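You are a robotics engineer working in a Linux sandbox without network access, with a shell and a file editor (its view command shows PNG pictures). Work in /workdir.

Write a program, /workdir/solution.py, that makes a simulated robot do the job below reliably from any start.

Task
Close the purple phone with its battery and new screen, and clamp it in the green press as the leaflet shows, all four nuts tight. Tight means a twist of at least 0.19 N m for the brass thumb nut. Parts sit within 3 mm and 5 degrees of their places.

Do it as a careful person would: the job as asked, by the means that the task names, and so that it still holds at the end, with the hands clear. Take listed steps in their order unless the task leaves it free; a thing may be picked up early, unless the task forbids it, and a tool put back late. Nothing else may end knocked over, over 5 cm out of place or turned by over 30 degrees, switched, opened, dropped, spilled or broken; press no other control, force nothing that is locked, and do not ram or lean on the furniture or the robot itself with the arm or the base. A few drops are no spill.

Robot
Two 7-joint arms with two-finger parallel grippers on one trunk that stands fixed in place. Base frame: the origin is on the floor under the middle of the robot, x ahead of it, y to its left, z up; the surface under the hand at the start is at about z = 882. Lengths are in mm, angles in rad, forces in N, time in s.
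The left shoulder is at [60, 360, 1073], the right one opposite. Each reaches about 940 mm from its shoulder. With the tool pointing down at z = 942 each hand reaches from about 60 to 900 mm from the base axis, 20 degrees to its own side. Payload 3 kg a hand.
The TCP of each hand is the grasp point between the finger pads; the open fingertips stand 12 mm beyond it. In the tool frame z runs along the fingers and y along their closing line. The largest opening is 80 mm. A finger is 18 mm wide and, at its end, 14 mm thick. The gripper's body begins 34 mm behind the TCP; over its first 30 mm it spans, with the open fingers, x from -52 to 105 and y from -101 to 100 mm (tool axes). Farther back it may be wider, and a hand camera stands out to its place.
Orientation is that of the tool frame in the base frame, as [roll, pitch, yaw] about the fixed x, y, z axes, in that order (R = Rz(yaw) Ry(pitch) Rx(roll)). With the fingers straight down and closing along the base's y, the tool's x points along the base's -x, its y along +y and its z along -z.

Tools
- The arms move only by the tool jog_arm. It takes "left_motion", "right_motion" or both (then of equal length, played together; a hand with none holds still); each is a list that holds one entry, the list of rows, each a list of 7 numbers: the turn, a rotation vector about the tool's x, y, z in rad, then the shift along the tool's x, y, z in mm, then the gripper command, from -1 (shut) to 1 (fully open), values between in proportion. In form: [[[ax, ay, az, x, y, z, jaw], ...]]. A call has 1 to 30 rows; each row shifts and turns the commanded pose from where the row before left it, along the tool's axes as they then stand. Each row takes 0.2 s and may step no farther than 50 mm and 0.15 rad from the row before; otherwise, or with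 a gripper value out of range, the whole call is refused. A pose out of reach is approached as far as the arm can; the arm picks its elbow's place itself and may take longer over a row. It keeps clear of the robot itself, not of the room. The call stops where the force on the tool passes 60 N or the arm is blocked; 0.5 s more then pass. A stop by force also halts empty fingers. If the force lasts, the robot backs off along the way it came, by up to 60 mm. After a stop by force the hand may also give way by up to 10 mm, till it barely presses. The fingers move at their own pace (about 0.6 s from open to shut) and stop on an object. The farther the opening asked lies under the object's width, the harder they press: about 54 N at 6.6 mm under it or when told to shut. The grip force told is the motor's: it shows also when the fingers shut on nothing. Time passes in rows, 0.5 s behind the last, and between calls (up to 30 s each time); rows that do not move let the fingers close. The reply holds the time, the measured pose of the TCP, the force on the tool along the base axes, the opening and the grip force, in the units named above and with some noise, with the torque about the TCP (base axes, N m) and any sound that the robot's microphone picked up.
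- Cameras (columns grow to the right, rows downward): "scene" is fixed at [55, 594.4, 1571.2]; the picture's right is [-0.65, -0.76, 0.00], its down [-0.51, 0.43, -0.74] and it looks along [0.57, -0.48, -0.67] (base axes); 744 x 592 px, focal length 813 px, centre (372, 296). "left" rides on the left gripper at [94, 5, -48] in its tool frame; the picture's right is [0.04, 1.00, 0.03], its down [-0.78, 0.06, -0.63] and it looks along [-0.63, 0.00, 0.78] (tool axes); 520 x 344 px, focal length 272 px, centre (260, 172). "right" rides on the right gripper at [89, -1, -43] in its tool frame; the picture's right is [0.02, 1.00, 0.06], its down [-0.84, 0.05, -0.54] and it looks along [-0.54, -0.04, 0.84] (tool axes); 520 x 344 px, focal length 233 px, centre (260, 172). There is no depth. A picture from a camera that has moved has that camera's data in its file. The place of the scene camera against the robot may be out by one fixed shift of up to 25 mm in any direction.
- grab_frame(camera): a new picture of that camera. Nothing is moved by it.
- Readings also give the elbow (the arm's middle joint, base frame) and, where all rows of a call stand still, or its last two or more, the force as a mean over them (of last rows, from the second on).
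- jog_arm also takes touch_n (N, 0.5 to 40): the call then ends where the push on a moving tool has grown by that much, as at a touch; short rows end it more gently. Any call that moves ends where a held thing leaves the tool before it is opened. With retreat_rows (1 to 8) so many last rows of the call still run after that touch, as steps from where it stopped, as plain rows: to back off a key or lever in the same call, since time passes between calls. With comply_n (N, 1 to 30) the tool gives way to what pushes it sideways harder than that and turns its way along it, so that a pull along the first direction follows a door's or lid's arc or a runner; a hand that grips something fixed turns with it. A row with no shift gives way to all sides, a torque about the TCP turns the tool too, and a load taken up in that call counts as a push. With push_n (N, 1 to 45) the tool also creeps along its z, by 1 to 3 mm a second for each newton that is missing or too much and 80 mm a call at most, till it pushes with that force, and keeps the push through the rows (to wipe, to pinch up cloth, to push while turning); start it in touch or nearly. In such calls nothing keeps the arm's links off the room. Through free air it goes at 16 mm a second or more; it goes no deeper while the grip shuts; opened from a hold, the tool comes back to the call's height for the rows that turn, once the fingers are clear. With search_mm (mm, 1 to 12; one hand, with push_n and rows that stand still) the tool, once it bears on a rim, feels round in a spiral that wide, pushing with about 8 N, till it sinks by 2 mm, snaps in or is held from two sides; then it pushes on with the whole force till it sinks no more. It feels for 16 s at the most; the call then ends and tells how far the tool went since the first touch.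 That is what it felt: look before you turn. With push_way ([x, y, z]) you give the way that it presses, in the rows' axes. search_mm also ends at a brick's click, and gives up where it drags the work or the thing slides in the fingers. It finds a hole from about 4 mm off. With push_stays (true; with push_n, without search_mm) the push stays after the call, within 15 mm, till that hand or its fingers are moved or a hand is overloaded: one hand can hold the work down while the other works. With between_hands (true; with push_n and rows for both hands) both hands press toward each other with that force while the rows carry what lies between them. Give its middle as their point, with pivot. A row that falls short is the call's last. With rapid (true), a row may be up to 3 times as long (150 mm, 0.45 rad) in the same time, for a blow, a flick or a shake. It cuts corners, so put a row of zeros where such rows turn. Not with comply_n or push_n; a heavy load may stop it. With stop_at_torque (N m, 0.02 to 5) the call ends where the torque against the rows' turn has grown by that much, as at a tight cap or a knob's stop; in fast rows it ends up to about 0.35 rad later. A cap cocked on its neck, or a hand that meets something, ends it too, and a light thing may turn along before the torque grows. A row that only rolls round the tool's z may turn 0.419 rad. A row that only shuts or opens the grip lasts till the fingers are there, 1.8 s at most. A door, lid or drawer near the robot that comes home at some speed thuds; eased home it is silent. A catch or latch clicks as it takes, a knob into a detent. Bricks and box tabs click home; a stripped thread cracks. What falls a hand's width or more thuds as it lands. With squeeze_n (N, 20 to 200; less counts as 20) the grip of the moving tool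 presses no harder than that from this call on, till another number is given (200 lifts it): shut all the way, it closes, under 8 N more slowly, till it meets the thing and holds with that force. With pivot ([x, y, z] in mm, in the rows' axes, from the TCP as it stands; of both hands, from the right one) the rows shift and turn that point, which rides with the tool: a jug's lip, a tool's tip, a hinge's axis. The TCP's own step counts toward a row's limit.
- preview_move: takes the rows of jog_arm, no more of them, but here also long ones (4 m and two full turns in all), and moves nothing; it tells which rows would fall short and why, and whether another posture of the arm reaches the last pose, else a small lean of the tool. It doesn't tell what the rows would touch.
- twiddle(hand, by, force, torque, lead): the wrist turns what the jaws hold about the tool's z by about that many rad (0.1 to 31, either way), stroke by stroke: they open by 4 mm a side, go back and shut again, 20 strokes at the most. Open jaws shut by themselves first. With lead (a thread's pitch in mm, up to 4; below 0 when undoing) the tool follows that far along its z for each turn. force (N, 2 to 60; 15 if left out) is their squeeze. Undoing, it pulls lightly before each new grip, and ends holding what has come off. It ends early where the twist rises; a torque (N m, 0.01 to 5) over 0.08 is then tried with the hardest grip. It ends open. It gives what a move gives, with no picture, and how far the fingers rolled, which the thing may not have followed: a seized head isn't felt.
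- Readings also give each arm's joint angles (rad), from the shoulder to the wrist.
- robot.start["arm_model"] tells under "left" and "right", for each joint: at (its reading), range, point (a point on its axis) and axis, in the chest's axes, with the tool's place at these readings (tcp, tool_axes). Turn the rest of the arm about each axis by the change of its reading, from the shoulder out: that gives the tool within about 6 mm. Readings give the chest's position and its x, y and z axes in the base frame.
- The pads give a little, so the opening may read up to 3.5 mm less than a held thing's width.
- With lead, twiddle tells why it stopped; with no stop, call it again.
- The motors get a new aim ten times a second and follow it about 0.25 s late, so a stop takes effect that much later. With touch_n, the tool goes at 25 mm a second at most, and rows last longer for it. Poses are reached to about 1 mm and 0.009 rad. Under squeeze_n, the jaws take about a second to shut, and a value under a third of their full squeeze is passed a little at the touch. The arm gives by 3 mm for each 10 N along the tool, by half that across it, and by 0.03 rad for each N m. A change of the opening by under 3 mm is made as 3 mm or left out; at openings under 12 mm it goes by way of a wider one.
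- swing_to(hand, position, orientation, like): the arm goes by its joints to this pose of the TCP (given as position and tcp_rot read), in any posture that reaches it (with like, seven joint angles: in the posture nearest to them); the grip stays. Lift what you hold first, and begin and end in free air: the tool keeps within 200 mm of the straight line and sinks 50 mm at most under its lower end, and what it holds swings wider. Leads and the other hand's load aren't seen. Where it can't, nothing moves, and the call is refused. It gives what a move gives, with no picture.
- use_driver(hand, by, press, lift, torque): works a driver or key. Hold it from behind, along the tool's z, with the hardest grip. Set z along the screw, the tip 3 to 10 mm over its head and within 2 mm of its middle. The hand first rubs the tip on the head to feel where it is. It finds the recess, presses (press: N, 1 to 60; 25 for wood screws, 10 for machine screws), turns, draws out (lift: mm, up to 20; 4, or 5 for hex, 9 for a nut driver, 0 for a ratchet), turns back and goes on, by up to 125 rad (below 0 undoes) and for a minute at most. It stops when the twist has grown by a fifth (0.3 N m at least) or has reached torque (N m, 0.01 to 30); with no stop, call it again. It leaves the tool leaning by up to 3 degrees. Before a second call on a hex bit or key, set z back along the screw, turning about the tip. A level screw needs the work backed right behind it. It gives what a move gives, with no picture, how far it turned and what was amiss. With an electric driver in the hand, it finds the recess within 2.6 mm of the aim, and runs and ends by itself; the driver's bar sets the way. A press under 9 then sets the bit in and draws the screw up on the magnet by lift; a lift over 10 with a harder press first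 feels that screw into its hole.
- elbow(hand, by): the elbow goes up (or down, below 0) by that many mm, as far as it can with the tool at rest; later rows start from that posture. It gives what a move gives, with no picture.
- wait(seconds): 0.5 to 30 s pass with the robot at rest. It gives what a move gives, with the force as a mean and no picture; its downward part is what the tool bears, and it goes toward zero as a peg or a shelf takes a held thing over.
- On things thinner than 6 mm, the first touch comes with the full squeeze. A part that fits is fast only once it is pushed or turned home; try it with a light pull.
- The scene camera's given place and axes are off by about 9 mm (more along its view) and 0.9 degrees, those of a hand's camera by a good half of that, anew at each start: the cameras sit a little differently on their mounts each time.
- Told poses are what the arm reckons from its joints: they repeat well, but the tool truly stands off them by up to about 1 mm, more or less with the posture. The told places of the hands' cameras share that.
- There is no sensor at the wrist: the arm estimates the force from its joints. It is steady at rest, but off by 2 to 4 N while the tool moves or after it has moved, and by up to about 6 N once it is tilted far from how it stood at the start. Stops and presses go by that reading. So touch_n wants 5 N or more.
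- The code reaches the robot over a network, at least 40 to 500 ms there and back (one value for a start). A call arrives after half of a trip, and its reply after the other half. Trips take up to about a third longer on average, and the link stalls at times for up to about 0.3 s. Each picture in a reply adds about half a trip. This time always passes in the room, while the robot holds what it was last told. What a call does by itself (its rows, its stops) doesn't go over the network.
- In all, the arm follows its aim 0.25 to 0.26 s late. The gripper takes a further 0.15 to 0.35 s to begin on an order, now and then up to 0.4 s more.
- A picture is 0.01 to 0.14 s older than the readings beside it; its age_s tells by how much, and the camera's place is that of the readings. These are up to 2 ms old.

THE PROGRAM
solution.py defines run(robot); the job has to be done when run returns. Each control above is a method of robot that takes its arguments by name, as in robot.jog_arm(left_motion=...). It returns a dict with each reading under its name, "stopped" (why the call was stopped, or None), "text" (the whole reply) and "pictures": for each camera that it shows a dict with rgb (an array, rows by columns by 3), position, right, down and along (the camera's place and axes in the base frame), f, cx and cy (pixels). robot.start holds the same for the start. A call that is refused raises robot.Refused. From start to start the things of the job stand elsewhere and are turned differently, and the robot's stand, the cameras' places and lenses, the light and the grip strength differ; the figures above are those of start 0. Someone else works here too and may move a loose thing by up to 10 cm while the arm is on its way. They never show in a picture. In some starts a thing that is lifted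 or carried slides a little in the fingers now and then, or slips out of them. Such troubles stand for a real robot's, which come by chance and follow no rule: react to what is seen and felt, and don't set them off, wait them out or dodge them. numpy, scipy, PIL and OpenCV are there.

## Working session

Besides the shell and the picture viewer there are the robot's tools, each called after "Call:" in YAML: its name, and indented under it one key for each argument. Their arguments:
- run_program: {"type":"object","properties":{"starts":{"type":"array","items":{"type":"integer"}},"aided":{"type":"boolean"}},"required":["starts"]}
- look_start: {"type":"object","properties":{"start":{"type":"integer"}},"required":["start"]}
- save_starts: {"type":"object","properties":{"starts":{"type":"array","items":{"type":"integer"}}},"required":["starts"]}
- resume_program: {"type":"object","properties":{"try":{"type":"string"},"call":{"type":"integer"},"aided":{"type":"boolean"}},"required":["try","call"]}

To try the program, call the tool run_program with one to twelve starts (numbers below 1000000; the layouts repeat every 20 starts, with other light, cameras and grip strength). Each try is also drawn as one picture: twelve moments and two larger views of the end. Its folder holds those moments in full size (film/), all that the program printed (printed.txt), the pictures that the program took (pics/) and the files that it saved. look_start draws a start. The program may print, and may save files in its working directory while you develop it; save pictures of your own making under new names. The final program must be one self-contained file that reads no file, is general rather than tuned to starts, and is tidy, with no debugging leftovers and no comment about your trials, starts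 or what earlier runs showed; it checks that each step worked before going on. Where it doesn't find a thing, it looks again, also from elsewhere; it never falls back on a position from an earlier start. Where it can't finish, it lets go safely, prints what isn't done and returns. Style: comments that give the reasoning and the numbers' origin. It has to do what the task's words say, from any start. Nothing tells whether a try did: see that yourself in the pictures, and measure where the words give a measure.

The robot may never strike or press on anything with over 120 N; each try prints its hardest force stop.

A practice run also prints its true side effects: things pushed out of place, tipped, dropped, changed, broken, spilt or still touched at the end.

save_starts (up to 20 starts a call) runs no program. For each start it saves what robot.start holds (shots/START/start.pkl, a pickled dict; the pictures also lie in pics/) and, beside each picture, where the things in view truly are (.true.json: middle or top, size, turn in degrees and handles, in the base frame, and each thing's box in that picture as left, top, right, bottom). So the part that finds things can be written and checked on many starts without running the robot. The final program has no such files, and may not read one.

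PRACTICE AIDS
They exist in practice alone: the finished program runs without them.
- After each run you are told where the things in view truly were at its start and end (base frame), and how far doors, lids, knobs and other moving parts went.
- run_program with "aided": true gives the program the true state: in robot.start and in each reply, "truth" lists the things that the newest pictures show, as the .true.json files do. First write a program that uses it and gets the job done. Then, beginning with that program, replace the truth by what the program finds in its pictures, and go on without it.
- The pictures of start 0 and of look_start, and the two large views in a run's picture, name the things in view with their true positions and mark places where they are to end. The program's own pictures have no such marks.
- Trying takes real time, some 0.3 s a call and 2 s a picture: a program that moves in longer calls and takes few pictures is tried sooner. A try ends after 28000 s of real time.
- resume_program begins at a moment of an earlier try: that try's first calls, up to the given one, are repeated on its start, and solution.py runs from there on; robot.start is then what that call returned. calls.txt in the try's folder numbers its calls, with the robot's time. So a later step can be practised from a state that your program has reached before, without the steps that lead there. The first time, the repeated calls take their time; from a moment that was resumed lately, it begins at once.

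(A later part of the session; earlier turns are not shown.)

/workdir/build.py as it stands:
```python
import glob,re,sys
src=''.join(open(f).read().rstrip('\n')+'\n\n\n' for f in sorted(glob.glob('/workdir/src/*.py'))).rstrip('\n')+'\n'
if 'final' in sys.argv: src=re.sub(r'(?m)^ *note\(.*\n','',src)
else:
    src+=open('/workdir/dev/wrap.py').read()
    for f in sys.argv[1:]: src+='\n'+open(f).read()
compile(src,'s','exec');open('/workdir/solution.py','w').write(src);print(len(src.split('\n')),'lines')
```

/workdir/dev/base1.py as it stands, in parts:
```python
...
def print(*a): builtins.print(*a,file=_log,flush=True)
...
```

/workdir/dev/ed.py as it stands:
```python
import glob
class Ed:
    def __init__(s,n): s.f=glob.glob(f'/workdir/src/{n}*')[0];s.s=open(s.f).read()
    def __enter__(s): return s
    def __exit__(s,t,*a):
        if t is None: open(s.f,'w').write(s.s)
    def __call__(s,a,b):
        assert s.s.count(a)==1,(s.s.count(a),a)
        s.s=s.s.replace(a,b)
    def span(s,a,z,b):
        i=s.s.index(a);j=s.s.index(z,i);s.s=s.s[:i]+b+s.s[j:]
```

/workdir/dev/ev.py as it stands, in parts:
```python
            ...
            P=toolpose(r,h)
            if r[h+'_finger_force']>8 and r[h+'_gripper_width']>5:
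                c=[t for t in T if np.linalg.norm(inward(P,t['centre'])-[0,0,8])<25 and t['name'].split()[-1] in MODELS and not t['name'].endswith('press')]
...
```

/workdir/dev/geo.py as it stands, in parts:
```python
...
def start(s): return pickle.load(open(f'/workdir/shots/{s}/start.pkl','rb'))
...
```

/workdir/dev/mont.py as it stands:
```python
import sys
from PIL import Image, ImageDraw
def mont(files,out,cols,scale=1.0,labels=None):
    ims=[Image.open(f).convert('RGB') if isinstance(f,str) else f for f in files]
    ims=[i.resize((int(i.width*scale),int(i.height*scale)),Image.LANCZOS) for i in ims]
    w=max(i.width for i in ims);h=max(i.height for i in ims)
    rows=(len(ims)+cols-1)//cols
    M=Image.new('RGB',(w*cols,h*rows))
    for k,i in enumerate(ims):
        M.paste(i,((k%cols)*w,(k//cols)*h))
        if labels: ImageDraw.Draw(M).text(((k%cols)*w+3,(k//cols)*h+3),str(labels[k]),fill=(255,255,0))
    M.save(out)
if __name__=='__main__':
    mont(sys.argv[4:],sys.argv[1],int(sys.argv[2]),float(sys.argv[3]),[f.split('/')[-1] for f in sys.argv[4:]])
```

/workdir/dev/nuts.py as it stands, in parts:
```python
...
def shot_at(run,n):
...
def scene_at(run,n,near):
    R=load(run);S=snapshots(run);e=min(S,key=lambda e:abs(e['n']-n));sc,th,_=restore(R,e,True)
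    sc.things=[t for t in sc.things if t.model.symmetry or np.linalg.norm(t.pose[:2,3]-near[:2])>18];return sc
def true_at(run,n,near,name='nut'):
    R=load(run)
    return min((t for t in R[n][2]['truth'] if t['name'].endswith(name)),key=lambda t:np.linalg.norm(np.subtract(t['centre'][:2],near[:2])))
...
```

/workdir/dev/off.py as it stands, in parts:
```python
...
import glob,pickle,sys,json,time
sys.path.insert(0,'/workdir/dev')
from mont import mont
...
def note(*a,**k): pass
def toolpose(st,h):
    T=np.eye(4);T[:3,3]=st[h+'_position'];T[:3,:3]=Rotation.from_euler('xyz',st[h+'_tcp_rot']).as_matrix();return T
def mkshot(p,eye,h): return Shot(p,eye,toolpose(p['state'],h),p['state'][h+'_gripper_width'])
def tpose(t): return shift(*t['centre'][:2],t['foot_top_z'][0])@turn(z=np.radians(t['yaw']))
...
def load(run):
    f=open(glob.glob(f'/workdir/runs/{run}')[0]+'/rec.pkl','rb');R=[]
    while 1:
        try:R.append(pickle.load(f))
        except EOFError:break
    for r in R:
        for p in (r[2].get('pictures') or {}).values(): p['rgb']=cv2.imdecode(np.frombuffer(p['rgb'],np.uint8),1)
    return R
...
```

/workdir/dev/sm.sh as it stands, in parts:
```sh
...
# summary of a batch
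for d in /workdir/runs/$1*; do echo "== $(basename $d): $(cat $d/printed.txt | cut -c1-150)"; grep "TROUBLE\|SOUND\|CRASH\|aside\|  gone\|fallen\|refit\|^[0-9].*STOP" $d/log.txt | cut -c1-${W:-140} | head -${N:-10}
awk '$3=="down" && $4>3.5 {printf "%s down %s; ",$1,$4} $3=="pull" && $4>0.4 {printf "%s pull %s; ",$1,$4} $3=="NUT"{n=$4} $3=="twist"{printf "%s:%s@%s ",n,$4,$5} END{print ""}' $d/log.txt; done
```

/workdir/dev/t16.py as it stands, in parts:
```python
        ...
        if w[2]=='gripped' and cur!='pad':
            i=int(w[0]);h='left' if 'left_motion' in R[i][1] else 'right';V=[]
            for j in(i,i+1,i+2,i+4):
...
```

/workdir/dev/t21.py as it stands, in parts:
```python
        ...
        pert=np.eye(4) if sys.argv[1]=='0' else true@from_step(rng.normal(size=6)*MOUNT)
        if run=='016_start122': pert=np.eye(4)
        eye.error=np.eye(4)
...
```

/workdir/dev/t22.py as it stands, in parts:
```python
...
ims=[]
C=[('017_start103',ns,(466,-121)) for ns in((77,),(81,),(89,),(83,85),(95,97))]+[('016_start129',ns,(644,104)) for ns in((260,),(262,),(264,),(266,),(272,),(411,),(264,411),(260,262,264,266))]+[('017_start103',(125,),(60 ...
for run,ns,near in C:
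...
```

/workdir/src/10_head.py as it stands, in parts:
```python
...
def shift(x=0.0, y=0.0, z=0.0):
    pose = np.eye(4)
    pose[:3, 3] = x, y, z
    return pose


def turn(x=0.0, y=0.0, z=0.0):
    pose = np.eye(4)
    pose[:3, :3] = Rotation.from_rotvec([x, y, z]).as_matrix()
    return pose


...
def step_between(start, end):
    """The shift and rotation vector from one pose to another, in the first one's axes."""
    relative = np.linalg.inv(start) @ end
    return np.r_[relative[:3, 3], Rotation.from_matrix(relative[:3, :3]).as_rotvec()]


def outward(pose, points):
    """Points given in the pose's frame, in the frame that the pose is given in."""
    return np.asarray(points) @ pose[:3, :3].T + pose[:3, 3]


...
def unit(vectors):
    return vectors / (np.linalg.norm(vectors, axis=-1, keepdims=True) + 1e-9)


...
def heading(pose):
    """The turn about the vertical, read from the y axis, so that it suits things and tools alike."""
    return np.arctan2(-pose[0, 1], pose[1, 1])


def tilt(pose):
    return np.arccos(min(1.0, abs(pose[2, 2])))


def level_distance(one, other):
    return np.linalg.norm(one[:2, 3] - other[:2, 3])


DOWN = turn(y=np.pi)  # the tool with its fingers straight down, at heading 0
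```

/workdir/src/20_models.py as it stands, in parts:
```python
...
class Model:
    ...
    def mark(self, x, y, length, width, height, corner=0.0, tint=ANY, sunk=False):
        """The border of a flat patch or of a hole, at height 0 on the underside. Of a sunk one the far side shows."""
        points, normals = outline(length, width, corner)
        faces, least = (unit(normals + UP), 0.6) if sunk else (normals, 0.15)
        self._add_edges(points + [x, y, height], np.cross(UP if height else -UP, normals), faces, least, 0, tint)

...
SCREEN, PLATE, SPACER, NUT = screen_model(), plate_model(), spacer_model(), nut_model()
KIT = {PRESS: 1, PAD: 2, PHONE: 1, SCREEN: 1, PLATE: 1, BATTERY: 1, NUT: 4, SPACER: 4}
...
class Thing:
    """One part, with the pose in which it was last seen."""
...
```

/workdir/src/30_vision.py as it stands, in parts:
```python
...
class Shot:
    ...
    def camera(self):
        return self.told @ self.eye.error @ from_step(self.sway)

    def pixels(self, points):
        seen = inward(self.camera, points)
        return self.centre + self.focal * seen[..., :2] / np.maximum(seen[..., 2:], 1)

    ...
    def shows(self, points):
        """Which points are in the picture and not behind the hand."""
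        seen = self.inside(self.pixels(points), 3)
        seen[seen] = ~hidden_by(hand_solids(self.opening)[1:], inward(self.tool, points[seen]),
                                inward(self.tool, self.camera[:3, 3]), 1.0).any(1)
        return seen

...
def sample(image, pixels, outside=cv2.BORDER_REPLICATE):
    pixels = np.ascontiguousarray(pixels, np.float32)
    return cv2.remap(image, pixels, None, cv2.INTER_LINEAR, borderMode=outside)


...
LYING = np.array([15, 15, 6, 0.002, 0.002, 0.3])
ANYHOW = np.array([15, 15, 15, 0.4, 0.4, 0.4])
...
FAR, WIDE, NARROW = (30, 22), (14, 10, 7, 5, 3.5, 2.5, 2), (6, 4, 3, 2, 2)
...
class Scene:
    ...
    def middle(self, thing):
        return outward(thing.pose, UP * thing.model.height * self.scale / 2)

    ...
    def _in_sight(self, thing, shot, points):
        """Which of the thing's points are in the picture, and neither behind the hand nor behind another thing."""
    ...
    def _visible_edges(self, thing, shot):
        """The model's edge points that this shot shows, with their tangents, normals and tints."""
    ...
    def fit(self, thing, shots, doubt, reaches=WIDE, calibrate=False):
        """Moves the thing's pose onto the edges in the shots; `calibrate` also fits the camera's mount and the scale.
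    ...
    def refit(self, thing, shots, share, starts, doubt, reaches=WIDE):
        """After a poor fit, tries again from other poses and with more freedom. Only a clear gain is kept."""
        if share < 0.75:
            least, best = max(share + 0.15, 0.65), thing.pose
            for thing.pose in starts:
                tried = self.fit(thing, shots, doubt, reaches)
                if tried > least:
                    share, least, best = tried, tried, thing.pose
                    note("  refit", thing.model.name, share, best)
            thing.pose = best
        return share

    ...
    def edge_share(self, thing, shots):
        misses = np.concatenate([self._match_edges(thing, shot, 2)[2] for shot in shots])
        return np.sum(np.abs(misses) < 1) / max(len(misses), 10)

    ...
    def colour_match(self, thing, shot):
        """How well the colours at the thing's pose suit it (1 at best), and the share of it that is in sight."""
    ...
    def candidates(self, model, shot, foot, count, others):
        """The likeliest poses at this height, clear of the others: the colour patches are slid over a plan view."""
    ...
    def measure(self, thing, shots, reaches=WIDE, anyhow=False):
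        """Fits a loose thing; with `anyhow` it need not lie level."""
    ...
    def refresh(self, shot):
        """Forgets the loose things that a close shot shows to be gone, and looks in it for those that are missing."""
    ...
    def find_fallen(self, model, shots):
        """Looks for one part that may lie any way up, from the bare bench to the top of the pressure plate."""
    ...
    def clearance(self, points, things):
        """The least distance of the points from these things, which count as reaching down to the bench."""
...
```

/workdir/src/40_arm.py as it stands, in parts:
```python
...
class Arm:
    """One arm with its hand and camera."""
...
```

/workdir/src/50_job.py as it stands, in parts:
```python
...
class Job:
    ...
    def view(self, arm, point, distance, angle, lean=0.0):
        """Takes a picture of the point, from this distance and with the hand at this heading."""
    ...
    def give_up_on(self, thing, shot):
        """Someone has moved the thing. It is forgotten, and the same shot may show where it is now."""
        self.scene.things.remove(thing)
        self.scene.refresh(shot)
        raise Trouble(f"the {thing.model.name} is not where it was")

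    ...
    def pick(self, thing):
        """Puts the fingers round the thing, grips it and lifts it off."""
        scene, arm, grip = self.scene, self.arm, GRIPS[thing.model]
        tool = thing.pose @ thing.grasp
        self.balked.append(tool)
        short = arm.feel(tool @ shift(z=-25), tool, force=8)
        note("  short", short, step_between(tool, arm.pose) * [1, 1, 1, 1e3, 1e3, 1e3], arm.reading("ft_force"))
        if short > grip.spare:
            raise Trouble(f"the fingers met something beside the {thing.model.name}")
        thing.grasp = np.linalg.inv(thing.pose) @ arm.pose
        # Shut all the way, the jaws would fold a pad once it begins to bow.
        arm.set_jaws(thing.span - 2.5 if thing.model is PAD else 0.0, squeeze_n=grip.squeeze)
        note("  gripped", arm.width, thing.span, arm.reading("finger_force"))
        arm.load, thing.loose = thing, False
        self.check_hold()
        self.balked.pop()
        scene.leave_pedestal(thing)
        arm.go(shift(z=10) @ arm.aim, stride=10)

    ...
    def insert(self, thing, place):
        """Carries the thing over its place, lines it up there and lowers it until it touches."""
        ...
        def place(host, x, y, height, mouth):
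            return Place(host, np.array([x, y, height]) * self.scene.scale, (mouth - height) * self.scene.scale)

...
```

View /workdir/tmp/a.png

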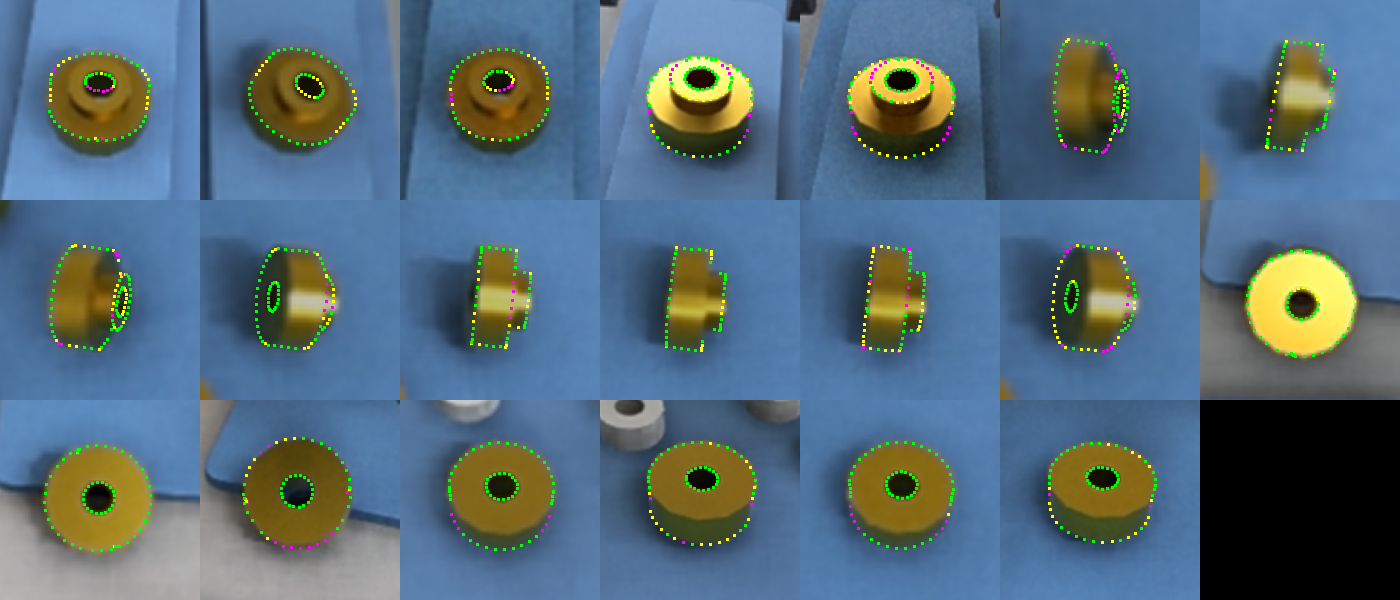

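```bash
cd /workdir && cat > tmp/e.py <<'E'
import sys; sys.path.insert(0,'/workdir/dev')
from ed import Ed
with Ed(20) as r:
    r('''    model.mark(0, 0, 15.5, 15.5, 0, corner=7.75)
''','')
with Ed(30) as r:
    r.span('''    def colour_match(self''','''    def candidates(''','''    def colour_match(self, thing, shot):
        """How well the colours at the thing's pose suit it (1 at best), and the share of it that is in sight."""
        pose = thing.pose if thing.model.symmetry else self.leaning(thing, turn())  # a blob, however it lies
        match, sight = 0.0, []
        for colour, weight, points in thing.model.patches:
            points = outward(pose, points * self.scale)
            seen = self._in_sight(thing, shot, points)
            if seen.any():
                match += weight * sample(shot.colour(colour), shot.pixels(points[seen])[None]).mean()
            if weight > 0:
                sight.append(seen.mean())
        return match, min(sight)

    def colour_matches(self, thing, shots):
        """The matches, 1 at most, in those shots that have the thing in sight."""
        return [min(match, 1) for match, sight in (self.colour_match(thing, shot) for shot in shots) if sight > 0.4]

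''')
    r('''    def loose(self, model):''','''    def leaning(self, thing, lean):
        """The pose that the thing would have, with its middle where it is, if it leant so from level."""
        foot = shift(z=-thing.model.height * self.scale / 2)
        return shift(*self.middle(thing)) @ turn(z=heading(thing.pose)) @ lean @ foot

    def loose(self, model):''')
    r.span('''    def measure(self''','''    def refresh(''','''    def measure(self, thing, shots, reaches=WIDE):
        """Fits a loose thing. Whether it lies askew or upside down can only be told from several shots."""
        starts = []
        if len(shots) > 1:
            leans = [turn(lean * np.cos(way), lean * np.sin(way)) for way in np.arange(8) * np.pi / 4
                     for lean in ((0.3,) if thing.model.symmetry else (0.7, 1.5))]
            starts = [self.leaning(thing, lean) for lean in [turn()] + leans + [DOWN] * (thing.model is NUT)]
        share = self.fit(thing, shots, LYING if tilt(thing.pose) < 0.03 else ANYHOW, reaches)
        return self.refit(thing, shots, share, starts, ANYHOW)

    def confirm(self, thing, shots, reaches=WIDE):
        """Measures the thing and tells how well its edges and colours show: 0, with its pose unchanged, if not."""
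        before = thing.pose
        share = self.measure(thing, shots, reaches)
        match = np.mean(self.colour_matches(thing, shots) or 0)
        note("  confirm", thing.model.name, len(shots), share, match, thing.pose, level=1)
        if share > 0.5 and share * match > (0.4 if tilt(thing.pose) < 1 else 0.25):  # on edge it shows less colour
            return share * match
        thing.pose = before
        return 0

''')
    r("not self.confirm(thing, shot):","not self.confirm(thing, [shot]):")
    r("self.confirm(thing, shot, WIDE if","self.confirm(thing, [shot], WIDE if")
    r.span('''        best, least = [], 0.5
''','''    def leave_pedestal''','''        guesses = [Thing(model, pose) for shot in shots for height in (3, 18, 33, 48)
                   for pose in self.candidates(model, shot, self.bench + height, KIT[model] + 1, alike)]
        # Only at its true height do the shots agree on its place.
        guesses.sort(key=lambda thing: -np.mean(self.colour_matches(thing, shots) + [0]))
        best, least = [], 0
        for _ in range(5):
            if guesses:
                thing = guesses[0]
                guesses = [other for other in guesses if np.linalg.norm(self.middle(other) - self.middle(thing)) > 10]
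                merit = self.confirm(thing, [shot for shot in shots if level_distance(thing.pose, shot.camera) < 330])
                note("  fallen", model.name, merit, thing.pose, truth=thing)
                if merit > least and self.clearance(self.middle(thing)[None], alike) > 2:
                    best, least = [thing], merit
        self.things += best

''')
with Ed(50) as r:
    r.span('''        far = self.view(arm, thing.pose''','''            planned = thing.pose''','''        far = self.view(arm, thing.pose[:3, 3], 200, heading(self.press.pose))
        shots = [far]
        if tilt(thing.pose) > 0.03 or not scene.confirm(thing, shots) or scene.edge_share(thing, shots) < 0.8:
            shots.append(self.view(arm, thing.pose[:3, 3] + [0, 70 * arm.way, 0], 200, heading(self.press.pose)))
            if not scene.confirm(thing, shots):
                self.give_up_on(thing, far)
        for other in scene.things:
            if other.loose and tilt(other.pose) < 0.03 and 0 < level_distance(other.pose, thing.pose) < 110:
                scene.confirm(other, [far], NARROW)
        scene.refresh(far)
        for _ in range(3):  # the near view may show that it is tipped, which calls for another grasp
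''')
    r("scene.measure(thing, shots, anyhow=True)","scene.measure(thing, shots)")
E
python tmp/e.py; cat > dev/t23.py <<'E'
import sys; sys.path.insert(0,'/workdir/dev')
from nuts import *
import off
C=[('017_start103',ns,(466,-121)) for ns in((77,81),(77,79),(89,93),(83,85),(95,97))]+[('016_start129',ns,(644,104)) for ns in((260,262),(266,411),(264,411),(260,262,264,266,268,270))]+[('017_start103',(123,125),(602,217)),('016_start129',(215,217),(608,207))]
for run,ns,near in C:
    t=true_at(run,ns[0],near); shots=[shot_at(run,n) for n in ns]; sc=scene_at(run,ns[0],np.array(near)); c=np.array(t['centre'])
    th=Thing(NUT,shift(*c+[2,2,-7])); m=sc.confirm(th,shots)
    s='%.2f sh%.2f t%.0f d%.0f'%(m,sc.edge_share(th,shots),np.degrees(np.arccos(th.pose[2,2])),np.linalg.norm(sc.middle(th)-c))
    n=len(sc.things);t0=time.process_time(); sc.find_fallen(NUT,shots); th=sc.things[-1]
    print(ns,'T%d'%t['tilt'],s,'| fallen',len(sc.things)-n,'t%.0f d%.0f %.1fs'%(np.degrees(np.arccos(th.pose[2,2])),np.linalg.norm(sc.middle(th)-c),time.process_time()-t0))
E
python dev/t23.py
```

```text
Traceback (most recent call last):
  File "/workdir/dev/t23.py", line 9, in <module>
    n=len(sc.things);t0=time.process_time(); sc.find_fallen(NUT,shots); th=sc.things[-1]
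                                             ~~~~~~~~~~~~~~^^^^^^^^^^^
  File "/workdir/src/30_vision.py", line 386, in find_fallen
    merit = self.confirm(thing, [shot for shot in shots if level_distance(thing.pose, shot.camera) < 330])
  File "/workdir/src/30_vision.py", line 344, in confirm
    share = self.measure(thing, shots, reaches)
  File "/workdir/src/30_vision.py", line 338, in measure
    share = self.fit(thing, shots, LYING if tilt(thing.pose) < 0.03 else ANYHOW, reaches)
  File "/workdir/src/30_vision.py", line 214, in fit
    eye, first = shots[0].eye, thing.pose
                 ~~~~~^^^
IndexError: list index out of range
```

```bash
cd /workdir && cat > tmp/e.py <<'E'
import sys; sys.path.insert(0,'/workdir/dev')
from ed import Ed
with Ed(30) as r:
    r.span('''        best, least = [], 0
''','''    def leave_pedestal''','''        best, least, tried = [], 0, []
        for thing in guesses:
            middle = self.middle(thing)
            if len(tried) < 5 and all(np.linalg.norm(middle - other) > 10 for other in tried):
                tried.append(middle)
                shots.sort(key=lambda shot: (~shot.shows(middle[None])[0], level_distance(thing.pose, shot.camera)))
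                merit = self.confirm(thing, shots[:3])
                note("  fallen", model.name, merit, thing.pose, truth=thing)
                if merit > least and self.clearance(self.middle(thing)[None], alike) > 2:
                    best, least = [thing], merit
        self.things += best

''')
E
python tmp/e.py; python dev/t23.py
```

```text
(77, 81) T180 0.47 sh0.57 t0 d1 | fallen 1 t176 d1 2.6s
(77, 79) T180 0.65 sh0.79 t176 d0 | fallen 1 t176 d0 1.9s
(89, 93) T180 0.47 sh0.57 t0 d2 | fallen 1 t0 d2 3.1s
(83, 85) T180 0.61 sh0.85 t179 d0 | fallen 1 t0 d5 1.5s
(95, 97) T180 0.59 sh0.78 t179 d1 | fallen 1 t92 d228 2.0s
(260, 262) T90 0.32 sh0.67 t88 d1 | fallen 1 t0 d53 2.7s
(266, 411) T90 0.38 sh0.89 t92 d1 | fallen 1 t92 d1 3.0s
(264, 411) T90 0.48 sh0.92 t89 d2 | fallen 1 t89 d2 2.3s
(260, 262, 264, 266, 268, 270) T90 0.40 sh0.76 t89 d1 | fallen 1 t90 d1 8.1s
(123, 125) T42 0.99 sh1.00 t22 d2 | fallen 1 t25 d2 2.3s
(215, 217) T32 0.81 sh0.90 t36 d1 | fallen 1 t36 d2 1.4s
```

```bash
cd /workdir && cat > tmp/v.py <<'E'
import sys; sys.path.insert(0,'/workdir/dev')
from nuts import *
import off
ims=[]
def nt(*a,**k):
    if a[0]=='  fallen':
        th=k['truth'];print('  ',round(a[2],2),sc.middle(th).round(),'t%.0f'%np.degrees(np.arccos(th.pose[2,2])),np.round(sc.colour_matches(th,shots),2),[len(sc._visible_edges(th,s)[0]) for s in shots])
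off.note=nt
for run,ns,near in [('017_start103',(95,97),(466,-121)),('017_start103',(83,85),(466,-121)),('016_start129',(260,262),(644,104)),('016_start129',(260,262,264,266,268,270),(644,104))]:
    t=true_at(run,ns[0],near); shots=[shot_at(run,n) for n in ns]; sc=scene_at(run,ns[0],np.array(near))
    print(t['centre'],[sc.middle(x).round() for x in sc.things if x.model is NUT]); sc.find_fallen(NUT,shots)
E
python tmp/v.py | sed 's/array//g'
```

```text
[466.0, -121.0, 908.0] [([641., 157., 899.]), ([617., 224., 898.]), ([718., 195., 899.])]
   0.46 [ 469. -121.  906.] t0 [0.97 0.83] [64, 64]
   0.63 [634. 150. 905.] t0 [0.74] [76, 0]
   0.59 [626. 142. 910.] t4 [0.74] [78, 0]
   0.88 [523.  99. 897.] t92 [0.88] [12, 0]
   0 [568.  83. 945.] t0 [0.65] [72, 0]
[466.0, -121.0, 908.0] [([641., 157., 899.]), ([617., 224., 898.]), ([718., 195., 899.])]
   0.57 [ 466. -121.  903.] t0 [0.97 0.99] [64, 64]
   0 [605. 121. 915.] t0 [0.66] [35, 0]
   0 [586. 100. 930.] t0 [0.58] [35, 0]
   0 [ 442. -119.  945.] t0 [0.56] [64, 7]
   0 [ 458. -120.  915.] t0 [ 0.92 -0.09] [64, 64]
[644.0, 104.0, 899.0] [([690., 142., 890.]), ([621., 150., 892.]), ([398., 177., 946.]), ([417., 200., 893.])]
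   0.69 [677. 146. 901.] t0 [0.87] [66, 0]
   0.65 [669. 149. 907.] t9 [0.83] [72, 0]
   0.9 [620. 150. 894.] t0 [0.93 0.99] [48, 28]
   0.89 [620. 150. 894.] t0 [0.93 0.99] [50, 25]
   0 [627. 169. 937.] t0 [0.75] [66, 0]
[644.0, 104.0, 899.0] [([690., 142., 890.]), ([621., 150., 892.]), ([398., 177., 946.]), ([417., 200., 893.])]
   0.42 [644. 105. 899.] t90 [0.58 0.41 0.54 0.41 0.65] [72, 75, 73, 77, 79, 0]
   0.9 [620. 150. 893.] t0 [0.99 0.99 0.96 1.   0.92] [46, 49, 48, 31, 0, 23]
   0.42 [644. 105. 900.] t90 [0.58 0.4  0.54 0.41 0.65] [72, 75, 73, 77, 79, 0]
   0.9 [620. 150. 893.] t0 [0.99 0.99 0.96 1.   0.92] [46, 49, 48, 31, 0, 23]
   0.87 [620. 150. 893.] t3 [0.99 0.99 0.96 1.   0.92] [49, 51, 48, 30, 0, 22]
```

```bash
cd /workdir && cat > tmp/e.py <<'E'
import sys; sys.path.insert(0,'/workdir/dev')
from ed import Ed
with Ed(30) as r:
    r.span('''        alike = [thing for thing in self.things if thing.model is model]
        guesses''','''        # Only at its true''','''        alike, guesses = [thing for thing in self.things if thing.model is model], []
        for shot in shots:
            viewpoint = shot.camera[:3, 3]
            for height in (3, 18, 33, 48):
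                for pose in self.candidates(model, shot, self.bench + height, KIT[model] + 1, []):
                    way = unit(self.middle(Thing(model, pose)) - viewpoint)
                    if all(np.linalg.norm(np.cross(way, self.middle(known) - viewpoint)) > 16 for known in alike):
                        guesses.append(Thing(model, pose))
''')
    r("max(len(misses), 10)","max(len(misses), 30)")
E
python tmp/e.py; python dev/t23.py
```

```text
(77, 81) T180 0.47 sh0.57 t0 d1 | fallen 1 t176 d1 2.9s
(77, 79) T180 0.65 sh0.79 t176 d0 | fallen 1 t176 d0 2.3s
(89, 93) T180 0.47 sh0.57 t0 d2 | fallen 1 t26 d1 3.1s
(83, 85) T180 0.61 sh0.85 t179 d0 | fallen 1 t0 d5 2.0s
(95, 97) T180 0.59 sh0.78 t179 d1 | fallen 1 t179 d1 2.0s
(260, 262) T90 0.32 sh0.67 t88 d1 | fallen 1 t88 d1 3.8s
(266, 411) T90 0.38 sh0.89 t92 d1 | fallen 1 t92 d1 3.2s
(264, 411) T90 0.48 sh0.92 t89 d2 | fallen 1 t89 d2 3.2s
(260, 262, 264, 266, 268, 270) T90 0.40 sh0.76 t89 d1 | fallen 1 t90 d1 9.1s
(123, 125) T42 0.99 sh1.00 t22 d2 | fallen 1 t25 d2 2.7s
(215, 217) T32 0.81 sh0.90 t36 d1 | fallen 1 t36 d2 3.2s
```

```bash
cd /workdir && cat > dev/slips.py <<'E'
import sys,os; sys.path.insert(0,'/workdir/dev')
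from off import *
for d in sorted(glob.glob('/workdir/runs/'+sys.argv[1]+'*')):
    if not os.path.exists(d+'/log.txt') or 'left the tool' not in open(d+'/log.txt').read() or d.endswith('016_start122'): continue
    if not os.path.exists(d+'/rec.pkl'): print(d,'no rec'); continue
    R=load(os.path.basename(d))
    for n,(name,k,r) in enumerate(R):
        if r.get('stopped') and 'left the tool' in r['stopped']:
            side='left' if 'left_motion' in k else 'right'
            g=max(i for i in range(n) if 'squeeze_n' in R[i][1]); p=max(i for i in range(n) if side+'_position' in R[i][2])
            print(os.path.basename(d),n,r['stopped'][11:17],'of',len(k[side+'_motion'][0]),'touch' if 'touch_n' in k else '','w',R[g][2][side+'_gripper_width'],'->',r[side+'_gripper_width'],'F',r[side+'_finger_force'],'dt%.1f'%(r['time']-R[g][2]['time']),'moved',np.subtract(r[side+'_position'],R[g][2][side+'_position']).round(),'thud' in r['text'])
E
python dev/slips.py 0
```

```text
013_start104 98 row 4  of 7  w 54.8 -> 43.0 F 0.1 dt3.1 moved [-10.  28.  80.] False
013_start111 235 row 7  of 12  w 6.6 -> 0.0 F 0.4 dt2.0 moved [0. 0. 2.] False
013_start111 400 row 11 of 13  w 6.6 -> 0.0 F 42.5 dt3.1 moved [-0. -1.  2.] False
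013_start113 282 row 3  of 12  w 6.6 -> 0.0 F 0.5 dt1.7 moved [ 0. -1.  2.] False
013_start113 292 row 4  of 12  w 6.6 -> 0.0 F 0.0 dt1.8 moved [-1.  0.  2.] False
013_start113 406 row 9  of 13  w 6.6 -> 0.0 F 40.2 dt2.9 moved [-0. -1.  2.] False
013_start113 514 row 13 of 13  w 6.8 -> 0.0 F 35.8 dt4.4 moved [ 1.  2. -0.] False
014_start102 46 row 12 of 15 touch w 57.1 -> 55.4 F 4.0 dt8.7 moved [ -1. 196.   7.] False
014_start102 50 row 12 of 18 touch w 57.1 -> 55.4 F 4.4 dt14.4 moved [ -1. 196.   8.] False
014_start102 54 row 9  of 15 touch w 57.1 -> 55.4 F 5.2 dt19.2 moved [ -2. 196.   8.] False
014_start102 55 row 2  of 3  w 57.1 -> 55.4 F 5.0 dt20.0 moved [ -2. 196.  16.] False
014_start102 57 row 11 of 16 touch w 57.1 -> 55.4 F 5.5 dt29.9 moved [-0.  0. -4.] False
016_start129 124 row 5  of 15  w 19.4 -> 0.0 F 33.9 dt2.7 moved [-22.  19.  81.] False
016_start129 255 row 5  of 14  w 26.2 -> 14.4 F 0.1 dt3.0 moved [-21.  -4.  88.] True
```

```bash
cd /workdir && cat > dev/x_drop.py <<'E'


_play = Arm.play
_X = dict(rng=None, count={})
def _pl(s, path, **o):
    if _X["rng"] is None: _X["rng"] = np.random.default_rng(int(np.asarray(s.robot.start["pictures"]["left"]["rgb"]).sum()) + int(_tm.time()))
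    rng = _X["rng"]
    if s.load and not o and len(path) > 6 and path[-1][2, 3] > s.aim[2, 3] + 40 and _X["count"].get(s.load.model, 0) < KIT[s.load.model] and rng.random() < 0.5:
        _X["count"][s.load.model] = _X["count"].get(s.load.model, 0) + 1
        k = int(rng.integers(2, 5) if rng.random() < 0.4 else rng.integers(2, len(path) - 2)); keep = s.opening
        poses = [s.aim] + path[:k + 4]
        rows = [np.r_[st[3:], st[:3], (keep if i < k else s.load.span + 8) / 40 - 1].tolist() for i, st in enumerate(step_between(a, b) for a, b in zip(poses, poses[1:]))]
        s.reply = s.robot.jog_arm(**{s.side + "_motion": [rows]}); s.aim = poses[-1]
        _play(s, [s.aim])
        note("INJECT drop", s.load.model.name, k, len(path), s.pose)
        return "injected: the held thing left the tool"
    return _play(s, path, **o)
Arm.play = _pl
E
sed -i 's/grep "TROUBLE\\|SOUND\\|CRASH\\|aside\\|  gone\\|fallen\\|refit\\|^\[0-9\].\*STOP"/grep "TROUBLE\\|CRASH\\|aside\\|  gone\\|handed\\|INJECT\\|^[0-9]* [0-9]*   STOP"/' dev/sm.sh; sed -i 's/note("  refit", thing.model.name, share, best)/note("  refit", thing.model.name, share, best, level=1)/' src/30_vision.py; cat dev/sm.sh | head -3; python build.py dev/x_drop.py
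```

```text
#!/bin/bash
# summary of a batch
for d in /workdir/runs/$1*; do echo "== $(basename $d): $(cat $d/printed.txt | cut -c1-150)"; grep "TROUBLE\|CRASH\|aside\|  gone\|handed\|INJECT\|^[0-9]* [0-9]*   STOP" $d/log.txt | cut -c1-${W:-140} | head -${N:-10}
1585 lines
```

Call:
run_program:
  starts: [122,129,100,106]
  aided: true

```text
start 122: the program ran to its end; ended at 498 s after 363 calls; force stops 0; side effects: none; picture: runs/018_start122/film.png
truly, at the start (base frame, mm): green screen press middle [579.0, 152.0, 899.0], turned -6.0 degrees; red press pad middle [580.0, -43.0, 884.0], turned -5.0 degrees; open purple phone middle [529.0, 281.0, 886.0], turned 3.0 degrees; pouch battery middle [772.0, -89.0, 884.0], turned -171.0 degrees; replacement screen middle [587.0, 44.0, 883.0], turned -5.0 degrees; red press pad middle [771.0, -175.0, 885.0], turned 1.0 degrees; pressure plate middle [763.0, 24.0, 899.0], turned 104.0 degrees; nylon spacer middle [801.0, 273.0, 879.0], turned 77.0 degrees; nylon spacer middle [798.0, 226.0, 879.0], turned 3.0 degrees; nylon spacer middle [816.0, 150.0, 879.0], turned -66.0 degrees; nylon spacer middle [729.0, 240.0, 879.0], turned 102.0 degrees; brass thumb nut middle [760.0, 214.0, 882.0], turned 41.0 degrees; brass thumb nut middle [754.0, 169.0, 882.0], turned -27.0 degrees; brass thumb nut middle [726.0, 284.0, 882.0], turned -155.0 degrees; brass thumb nut middle [714.0, 145.0, 882.0], turned -35.0 degrees; phone mat middle [529.0, 281.0, 876.0], turned -87.0 degrees
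truly, at the end (base frame, mm): green screen press middle [579.0, 153.0, 899.0], turned -6.0 degrees; pressure plate middle [579.0, 152.0, 922.0], turned 174.0 degrees; nylon spacer middle [801.0, 274.0, 879.0], turned 77.0 degrees; nylon spacer middle [798.0, 226.0, 879.0], turned 3.0 degrees; nylon spacer middle [816.0, 150.0, 879.0], turned -66.0 degrees; nylon spacer middle [566.0, 220.0, 874.0], turned 83.0 degrees; brass thumb nut middle [760.0, 214.0, 882.0], turned 41.0 degrees; brass thumb nut middle [754.0, 169.0, 882.0], turned -27.0 degrees; brass thumb nut middle [727.0, 285.0, 882.0], turned -155.0 degrees; brass thumb nut middle [714.0, 145.0, 882.0], turned -35.0 degrees; corroded circuit board middle [538.0, -254.0, 871.0], turned 103.0 degrees; bath run key middle [630.0, -459.0, 922.0], slid to -0.0 (shut 0.0, open 2.0); bath lid middle [726.0, -396.0, 985.0], turned to -0.0 degrees (shut 0.0, open 105.0); corroded circuit board middle [520.0, -166.0, 871.0], turned 92.0 degrees; phone mat middle [529.0, 281.0, 876.0], turned -87.0 degrees; ultrasonic cleaning bath middle [700.0, -396.0, 925.0], turned -90.0 degrees
truly, parts that move: bath run key slides from 0 (shut) to 2 (open) mm: -0 at the start, -0 to -0 on the way, -0 at the end; bath lid turns from 0 (shut) to 105 (open) degrees: -0 at the start, -0 to -0 on the way, -0 at the end
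Not done, the phone is not clamped: a spacer could not be put in: the spacer is not where it was.

start 129: the program ran to its end; ended at 284 s after 218 calls; force stops 0; side effects: none; picture: runs/018_start129/film.png
truly, at the start (base frame, mm): green screen press middle [456.0, 121.0, 911.0], turned -14.0 degrees; red press pad middle [437.0, -104.0, 896.0], turned -16.0 degrees; open purple phone middle [493.0, 227.0, 898.0], turned -10.0 degrees; pouch battery middle [595.0, -171.0, 895.0], turned -2.0 degrees; replacement screen middle [459.0, -24.0, 895.0], turned -16.0 degrees; red press pad middle [574.0, -263.0, 896.0], turned -14.0 degrees; pressure plate middle [642.0, -43.0, 909.0], turned -107.0 degrees; nylon spacer middle [715.0, 176.0, 890.0], turned -30.0 degrees; nylon spacer middle [613.0, 109.0, 890.0], turned 37.0 degrees; nylon spacer middle [687.0, 61.0, 890.0], turned 21.0 degrees; nylon spacer middle [659.0, 188.0, 890.0], turned -75.0 degrees; brass thumb nut middle [686.0, 141.0, 893.0], turned -56.0 degrees; brass thumb nut middle [641.0, 88.0, 893.0], turned 161.0 degrees; brass thumb nut middle [608.0, 207.0, 891.0], turned -46.0 degrees; brass thumb nut middle [620.0, 149.0, 893.0], turned 20.0 degrees; bath lid middle [473.0, -467.0, 996.0], turned to -0.0 degrees (shut 0.0, open 105.0)
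truly, at the end (base frame, mm): green screen press middle [456.0, 121.0, 911.0], turned -14.0 degrees; red press pad middle [457.0, 121.0, 898.0], turned -14.0 degrees; open purple phone middle [457.0, 121.0, 905.0], turned -14.0 degrees; pouch battery middle [466.0, 119.0, 906.0], turned -14.0 degrees; replacement screen middle [459.0, 31.0, 886.0], turned -16.0 degrees; red press pad middle [574.0, -263.0, 896.0], turned -14.0 degrees; pressure plate middle [642.0, -43.0, 909.0], turned -107.0 degrees; nylon spacer middle [715.0, 176.0, 890.0], turned -30.0 degrees; nylon spacer middle [613.0, 109.0, 890.0], turned 37.0 degrees; nylon spacer middle [687.0, 61.0, 890.0], turned 21.0 degrees; nylon spacer middle [659.0, 188.0, 890.0], turned -75.0 degrees; brass thumb nut middle [686.0, 141.0, 893.0], turned -56.0 degrees; brass thumb nut middle [641.0, 88.0, 893.0], turned 161.0 degrees; brass thumb nut middle [608.0, 207.0, 891.0], turned -46.0 degrees; brass thumb nut middle [620.0, 149.0, 893.0], turned 20.0 degrees; bath lid middle [473.0, -467.0, 996.0], turned to -0.0 degrees (shut 0.0, open 105.0)
truly, parts that move: bath lid turns from 0 (shut) to 105 (open) degrees: -0 at the start, -0 to -0 on the way, -0 at the end
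Not done, the phone is not clamped: a screen could not be put in: the fingers met something beside the screen.

start 100: the program ran to its end; ended at 167 s after 136 calls; force stops 0; side effects: none; picture: runs/018_start100/film.png
truly, at the start (base frame, mm): green screen press middle [477.0, 179.0, 912.0], turned 13.0 degrees; red press pad middle [511.0, -37.0, 898.0], turned 13.0 degrees; open purple phone middle [433.0, 294.0, 898.0], turned -4.0 degrees; pouch battery middle [715.0, -52.0, 897.0], turned 172.0 degrees; replacement screen middle [492.0, 45.0, 896.0], turned 13.0 degrees; red press pad middle [724.0, -137.0, 898.0], turned 8.0 degrees; pressure plate middle [693.0, 107.0, 912.0], turned 137.0 degrees; nylon spacer middle [701.0, 339.0, 891.0], turned 62.0 degrees; nylon spacer middle [707.0, 300.0, 891.0], turned 24.0 degrees; nylon spacer middle [728.0, 266.0, 891.0], turned 44.0 degrees; nylon spacer middle [644.0, 336.0, 891.0], turned 97.0 degrees; brass thumb nut middle [671.0, 286.0, 894.0], turned -166.0 degrees; brass thumb nut middle [677.0, 234.0, 894.0], turned -53.0 degrees; brass thumb nut middle [598.0, 339.0, 894.0], turned 69.0 degrees; brass thumb nut middle [611.0, 216.0, 894.0], turned 118.0 degrees; phone mat middle [433.0, 294.0, 888.0], turned -94.0 degrees
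truly, at the end (base frame, mm): green screen press middle [477.0, 179.0, 912.0], turned 13.0 degrees; red press pad middle [488.0, 132.0, 907.0], turned 13.0 degrees; open purple phone middle [433.0, 294.0, 898.0], turned -4.0 degrees; pouch battery middle [715.0, -52.0, 897.0], turned 172.0 degrees; replacement screen middle [482.0, 87.0, 890.0], turned 13.0 degrees; red press pad middle [724.0, -137.0, 898.0], turned 8.0 degrees; pressure plate middle [693.0, 107.0, 912.0], turned 137.0 degrees; nylon spacer middle [707.0, 300.0, 891.0], turned 24.0 degrees; nylon spacer middle [728.0, 266.0, 891.0], turned 44.0 degrees; brass thumb nut middle [677.0, 234.0, 894.0], turned -53.0 degrees; brass thumb nut middle [611.0, 216.0, 894.0], turned 118.0 degrees; bath run key middle [617.0, -435.0, 934.0], slid to -0.0 (shut 0.0, open 2.0); corroded circuit board middle [484.0, -238.0, 883.0], turned 119.0 degrees; bath lid middle [704.0, -361.0, 997.0], turned to -0.0 degrees (shut 0.0, open 105.0); corroded circuit board middle [466.0, -159.0, 883.0], turned -71.0 degrees; phone mat middle [433.0, 294.0, 888.0], turned -94.0 degrees
truly, parts that move: bath lid turns from 0 (shut) to 105 (open) degrees: -0 at the start, -0 to -0 on the way, -0 at the end; bath run key slides from 0 (shut) to 2 (open) mm: -0 at the start, -0 to -0 on the way, -0 at the end
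Not done, the phone is not clamped: a pad could not be put in: the fingers met something beside the pad.

start 106: the program ran to its end; ended at 164 s after 140 calls; force stops 0; side effects: none; picture: runs/018_start106/film.png
truly, at the start (base frame, mm): green screen press middle [369.0, 67.0, 901.0], turned 3.0 degrees; red press pad middle [410.0, -133.0, 887.0], turned 7.0 degrees; open purple phone middle [374.0, 208.0, 888.0], turned 5.0 degrees; pouch battery middle [591.0, -167.0, 886.0], turned 2.0 degrees; replacement screen middle [399.0, -42.0, 885.0], turned 7.0 degrees; red press pad middle [593.0, -251.0, 887.0], turned 2.0 degrees; pressure plate middle [586.0, -31.0, 901.0], turned -88.0 degrees; nylon spacer middle [630.0, 202.0, 881.0], turned 109.0 degrees; nylon spacer middle [604.0, 138.0, 881.0], turned 157.0 degrees; nylon spacer middle [582.0, 166.0, 881.0], turned 36.0 degrees; nylon spacer middle [567.0, 201.0, 881.0], turned 169.0 degrees; brass thumb nut middle [538.0, 88.0, 884.0], turned 167.0 degrees; brass thumb nut middle [514.0, 171.0, 884.0], turned 84.0 degrees; brass thumb nut middle [532.0, 200.0, 884.0], turned -167.0 degrees; brass thumb nut middle [620.0, 98.0, 884.0], turned -124.0 degrees; press parts mat middle [586.0, -38.0, 878.0], turned -88.0 degrees
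truly, at the end (base frame, mm): green screen press middle [369.0, 67.0, 901.0], turned 3.0 degrees; red press pad middle [369.0, 67.0, 888.0], turned 4.0 degrees; open purple phone middle [371.0, 139.0, 884.0], turned 6.0 degrees; pouch battery middle [591.0, -167.0, 886.0], turned 2.0 degrees; replacement screen middle [399.0, -42.0, 885.0], turned 7.0 degrees; red press pad middle [593.0, -251.0, 887.0], turned 2.0 degrees; pressure plate middle [586.0, -31.0, 901.0], turned -88.0 degrees; nylon spacer middle [630.0, 202.0, 881.0], turned 109.0 degrees; nylon spacer middle [604.0, 138.0, 881.0], turned 157.0 degrees; nylon spacer middle [582.0, 166.0, 881.0], turned 36.0 degrees; nylon spacer middle [567.0, 201.0, 881.0], turned 169.0 degrees; brass thumb nut middle [538.0, 88.0, 884.0], turned 167.0 degrees; brass thumb nut middle [514.0, 171.0, 884.0], turned 84.0 degrees; brass thumb nut middle [532.0, 200.0, 884.0], turned -167.0 degrees; brass thumb nut middle [620.0, 98.0, 884.0], turned -124.0 degrees; bath lid middle [543.0, -472.0, 986.0], turned to -0.0 degrees (shut 0.0, open 105.0)
truly, parts that move: bath lid turns from 0 (shut) to 105 (open) degrees: -0 at the start, -0 to -0 on the way, -0 at the end
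Not done, the phone is not clamped: a phone could not be put in: the fingers met something beside the phone.
```

```bash
cd /workdir && for s in 122 129 100 106; do echo == $s; grep -v "^\.\|  held\|  press\|inspect\|  off\|  down\|gripped\|  cal \|injected\|  bias\| back \|survey" runs/018_start$s/log.txt | awk '/INJECT/{f=1} f' | sed 's/ \[.*\] \[.*\]$//; s/ room.*merit/ m/' | cut -c1-110 | tail -${N:-22}; done; cat > dev/last.py <<'E'
import sys; sys.path.insert(0,'/workdir/dev')
from off import *
ims=[]
for a in sys.argv[1:]:
    run,*ns=a.split(':'); R=load(run); P=[n for n,r in enumerate(R) if r[0]=='grab_frame']
    for n in map(int,ns):
        n=P[n] if n<0 else min(P,key=lambda p:abs(p-n))
        ims.append(Image.fromarray(list(R[n][2]['pictures'].values())[0]['rgb']).rotate(180))
mont(ims,'/workdir/tmp/a.png',2 if len(ims)<5 else 3,1.4 if len(ims)<5 else .95)
E
rm -f tmp/a.png; python dev/last.py 018_start122:-2 018_start129:-2 018_start100:-3 018_start106:-3
```

```text
== 122
307 433 ADD spacer
311 436   grasp <566.2 220.6 884.7 h-90.0 t0.0> clear -2.73 m -5.20
313 440   lies [0.78, 0.81, 0.83] <566.3 220.6 871.5 h-0.0 t0.0> TRUE 566 220 870 h83 t0
314 442   short 11.45
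314 442 TROUBLE the fingers met something beside the spacer
317 446 ADD spacer
321 449   grasp <566.6 220.5 884.1 h60.0 t0.0> clear -14.43 m -10.59
323 453   lies [0.78, 0.81, 0.0] <566.6 220.5 871.0 h-0.0 t0.0> TRUE 566 220 870 h83 t0
323 453 TROUBLE the spacer is not where it was
326 457 ADD spacer
334 464   grasp <566.5 220.4 884.1 h60.0 t0.0> clear -14.36 m -10.52
336 467   lies [0.79, 0.81, 0.0] <566.6 220.4 870.8 h0.0 t0.0> TRUE 566 220 870 h83 t0
336 467 TROUBLE the spacer is not where it was
339 471 ADD spacer
345 476   grasp <568.3 220.5 881.3 h60.0 t0.0> clear -14.18 m -10.34
347 480   lies [0.84, 0.0] <569.2 220.5 866.7 h-0.0 t0.0> TRUE 566 220 870 h83 t0
347 480 TROUBLE the spacer is not where it was
350 484 ADD spacer
358 490   grasp <566.2 220.7 884.6 h60.0 t0.0> clear -14.30 m -10.45
360 494   lies [0.76, 0.79, 0.0] <566.2 220.7 871.4 h0.0 t0.0> TRUE 566 220 870 h83 t0
360 494 TROUBLE the spacer is not where it was
363 498 END cpu 29.29
== 129
175 237 TROUBLE the fingers met something beside the screen
178 240 ADD screen
182 243   grasp <456.2 31.5 903.8 h-14.4 t7.4> clear -9.29 m -10.30
184 245   lies [0.77, 0.54, 0.68] <454.8 30.6 893.1 h-14.4 t7.7> TRUE 459 31 882 h-16 t6
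185 248   short 8.48
185 248 TROUBLE the fingers met something beside the screen
188 251 ADD screen
192 254   grasp <478.3 26.2 895.9 h-15.7 t5.5> clear -12.32 m -15.35
194 256   lies [0.96, 0.79, 0.88] <458.6 30.6 884.7 h-15.7 t5.8> TRUE 459 31 882 h-16 t6
195 258   short 16.37
195 258 TROUBLE the fingers met something beside the screen
198 261 ADD screen
202 264   grasp <439.6 37.3 895.9 h-15.7 t5.8> clear -13.71 m -16.75
204 266   lies [1.0, 0.79, 0.82] <458.5 30.8 884.6 h-15.7 t5.9> TRUE 459 31 882 h-16 t6
205 269   short 16.19
205 269 TROUBLE the fingers met something beside the screen
208 271 ADD screen
212 274   grasp <458.8 31.5 895.9 h-15.8 t5.7> clear -12.88 m -19.92
214 277   lies [0.97, 0.79, 0.85] <458.5 30.6 884.7 h-15.8 t5.8> TRUE 459 31 882 h-16 t6
215 279   short 16.06
215 279 TROUBLE the fingers met something beside the screen
218 284 END cpu 25.78
== 100
96 125 ADD pad
100 127   gone screen <489.9 49.8 894.8 h11.0 t0.0> -0.00 TRUE 485 75 882 h13 t19
100 127   grasp <489.8 123.1 911.6 h12.8 t42.0> clear -13.05 m -20.05
102 130   lies [0.99, 0.98, 0.93] <487.6 131.3 902.5 h12.8 t42.3> TRUE 488 129 882 h13 t42
103 132   short 31.10
103 132 TROUBLE the fingers met something beside the pad
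106 135 ADD pad
110 137   grasp <509.2 127.8 911.9 h13.0 t42.2> clear -12.03 m -21.03
112 140   lies [1.0, 0.98, 0.97] <487.8 131.7 902.6 h13.1 t42.3> TRUE 488 129 882 h13 t42
113 142   short 30.25
113 142 TROUBLE the fingers met something beside the pad
116 145 ADD pad
120 147   grasp <470.3 120.4 914.1 h12.7 t39.7> clear -11.98 m -20.99
122 150   lies [1.0, 0.99, 0.97] <487.9 132.8 904.6 h12.8 t39.9> TRUE 488 131 885 h13 t40
123 152   short 22.87
123 152 TROUBLE the fingers met something beside the pad
126 154 ADD pad
130 157   grasp <489.7 126.0 914.7 h12.8 t39.9> clear -12.83 m -25.83
132 159   lies [0.99, 0.97, 0.94] <487.7 133.8 905.2 h12.8 t40.1> TRUE 488 132 886 h13 t40
133 161   short 22.32
133 161 TROUBLE the fingers met something beside the pad
136 167 END cpu 13.05
== 106
97 118 TROUBLE the fingers met something beside the phone
100 121 ADD phone
104 124   grasp <370.5 141.3 894.0 h6.4 t15.9> clear 0.63 m -6.42
106 126   lies [0.96, 0.85, 0.94] <370.6 137.7 881.2 h6.4 t15.9> TRUE 371 139 872 h6 t16
107 128   short 15.46
107 128 TROUBLE the fingers met something beside the phone
110 131 ADD phone
114 133   grasp <350.5 139.2 894.5 h6.4 t15.9> clear 1.13 m -7.92
116 135   lies [0.96, 0.82, 0.96] <370.6 137.8 881.2 h6.4 t15.8> TRUE 371 139 872 h6 t16
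117 138   short 15.73
117 138 TROUBLE the fingers met something beside the phone
120 141 ADD phone
124 144   grasp <390.1 143.6 893.8 h6.4 t15.9> clear 0.51 m -8.55
126 147   lies [0.97, 0.87, 0.97] <370.5 137.9 881.1 h6.4 t15.8> TRUE 371 139 872 h6 t16
127 149   short 15.53
127 149 TROUBLE the fingers met something beside the phone
130 152 ADD phone
134 154   grasp <370.4 141.3 894.0 h6.4 t15.9> clear 0.70 m -12.36
136 156   lies [0.97, 0.87, 0.92] <370.5 137.7 881.3 h6.4 t15.9> TRUE 371 139 872 h6 t16
137 158   short 15.59
137 158 TROUBLE the fingers met something beside the phone
140 164 END cpu 12.58
```

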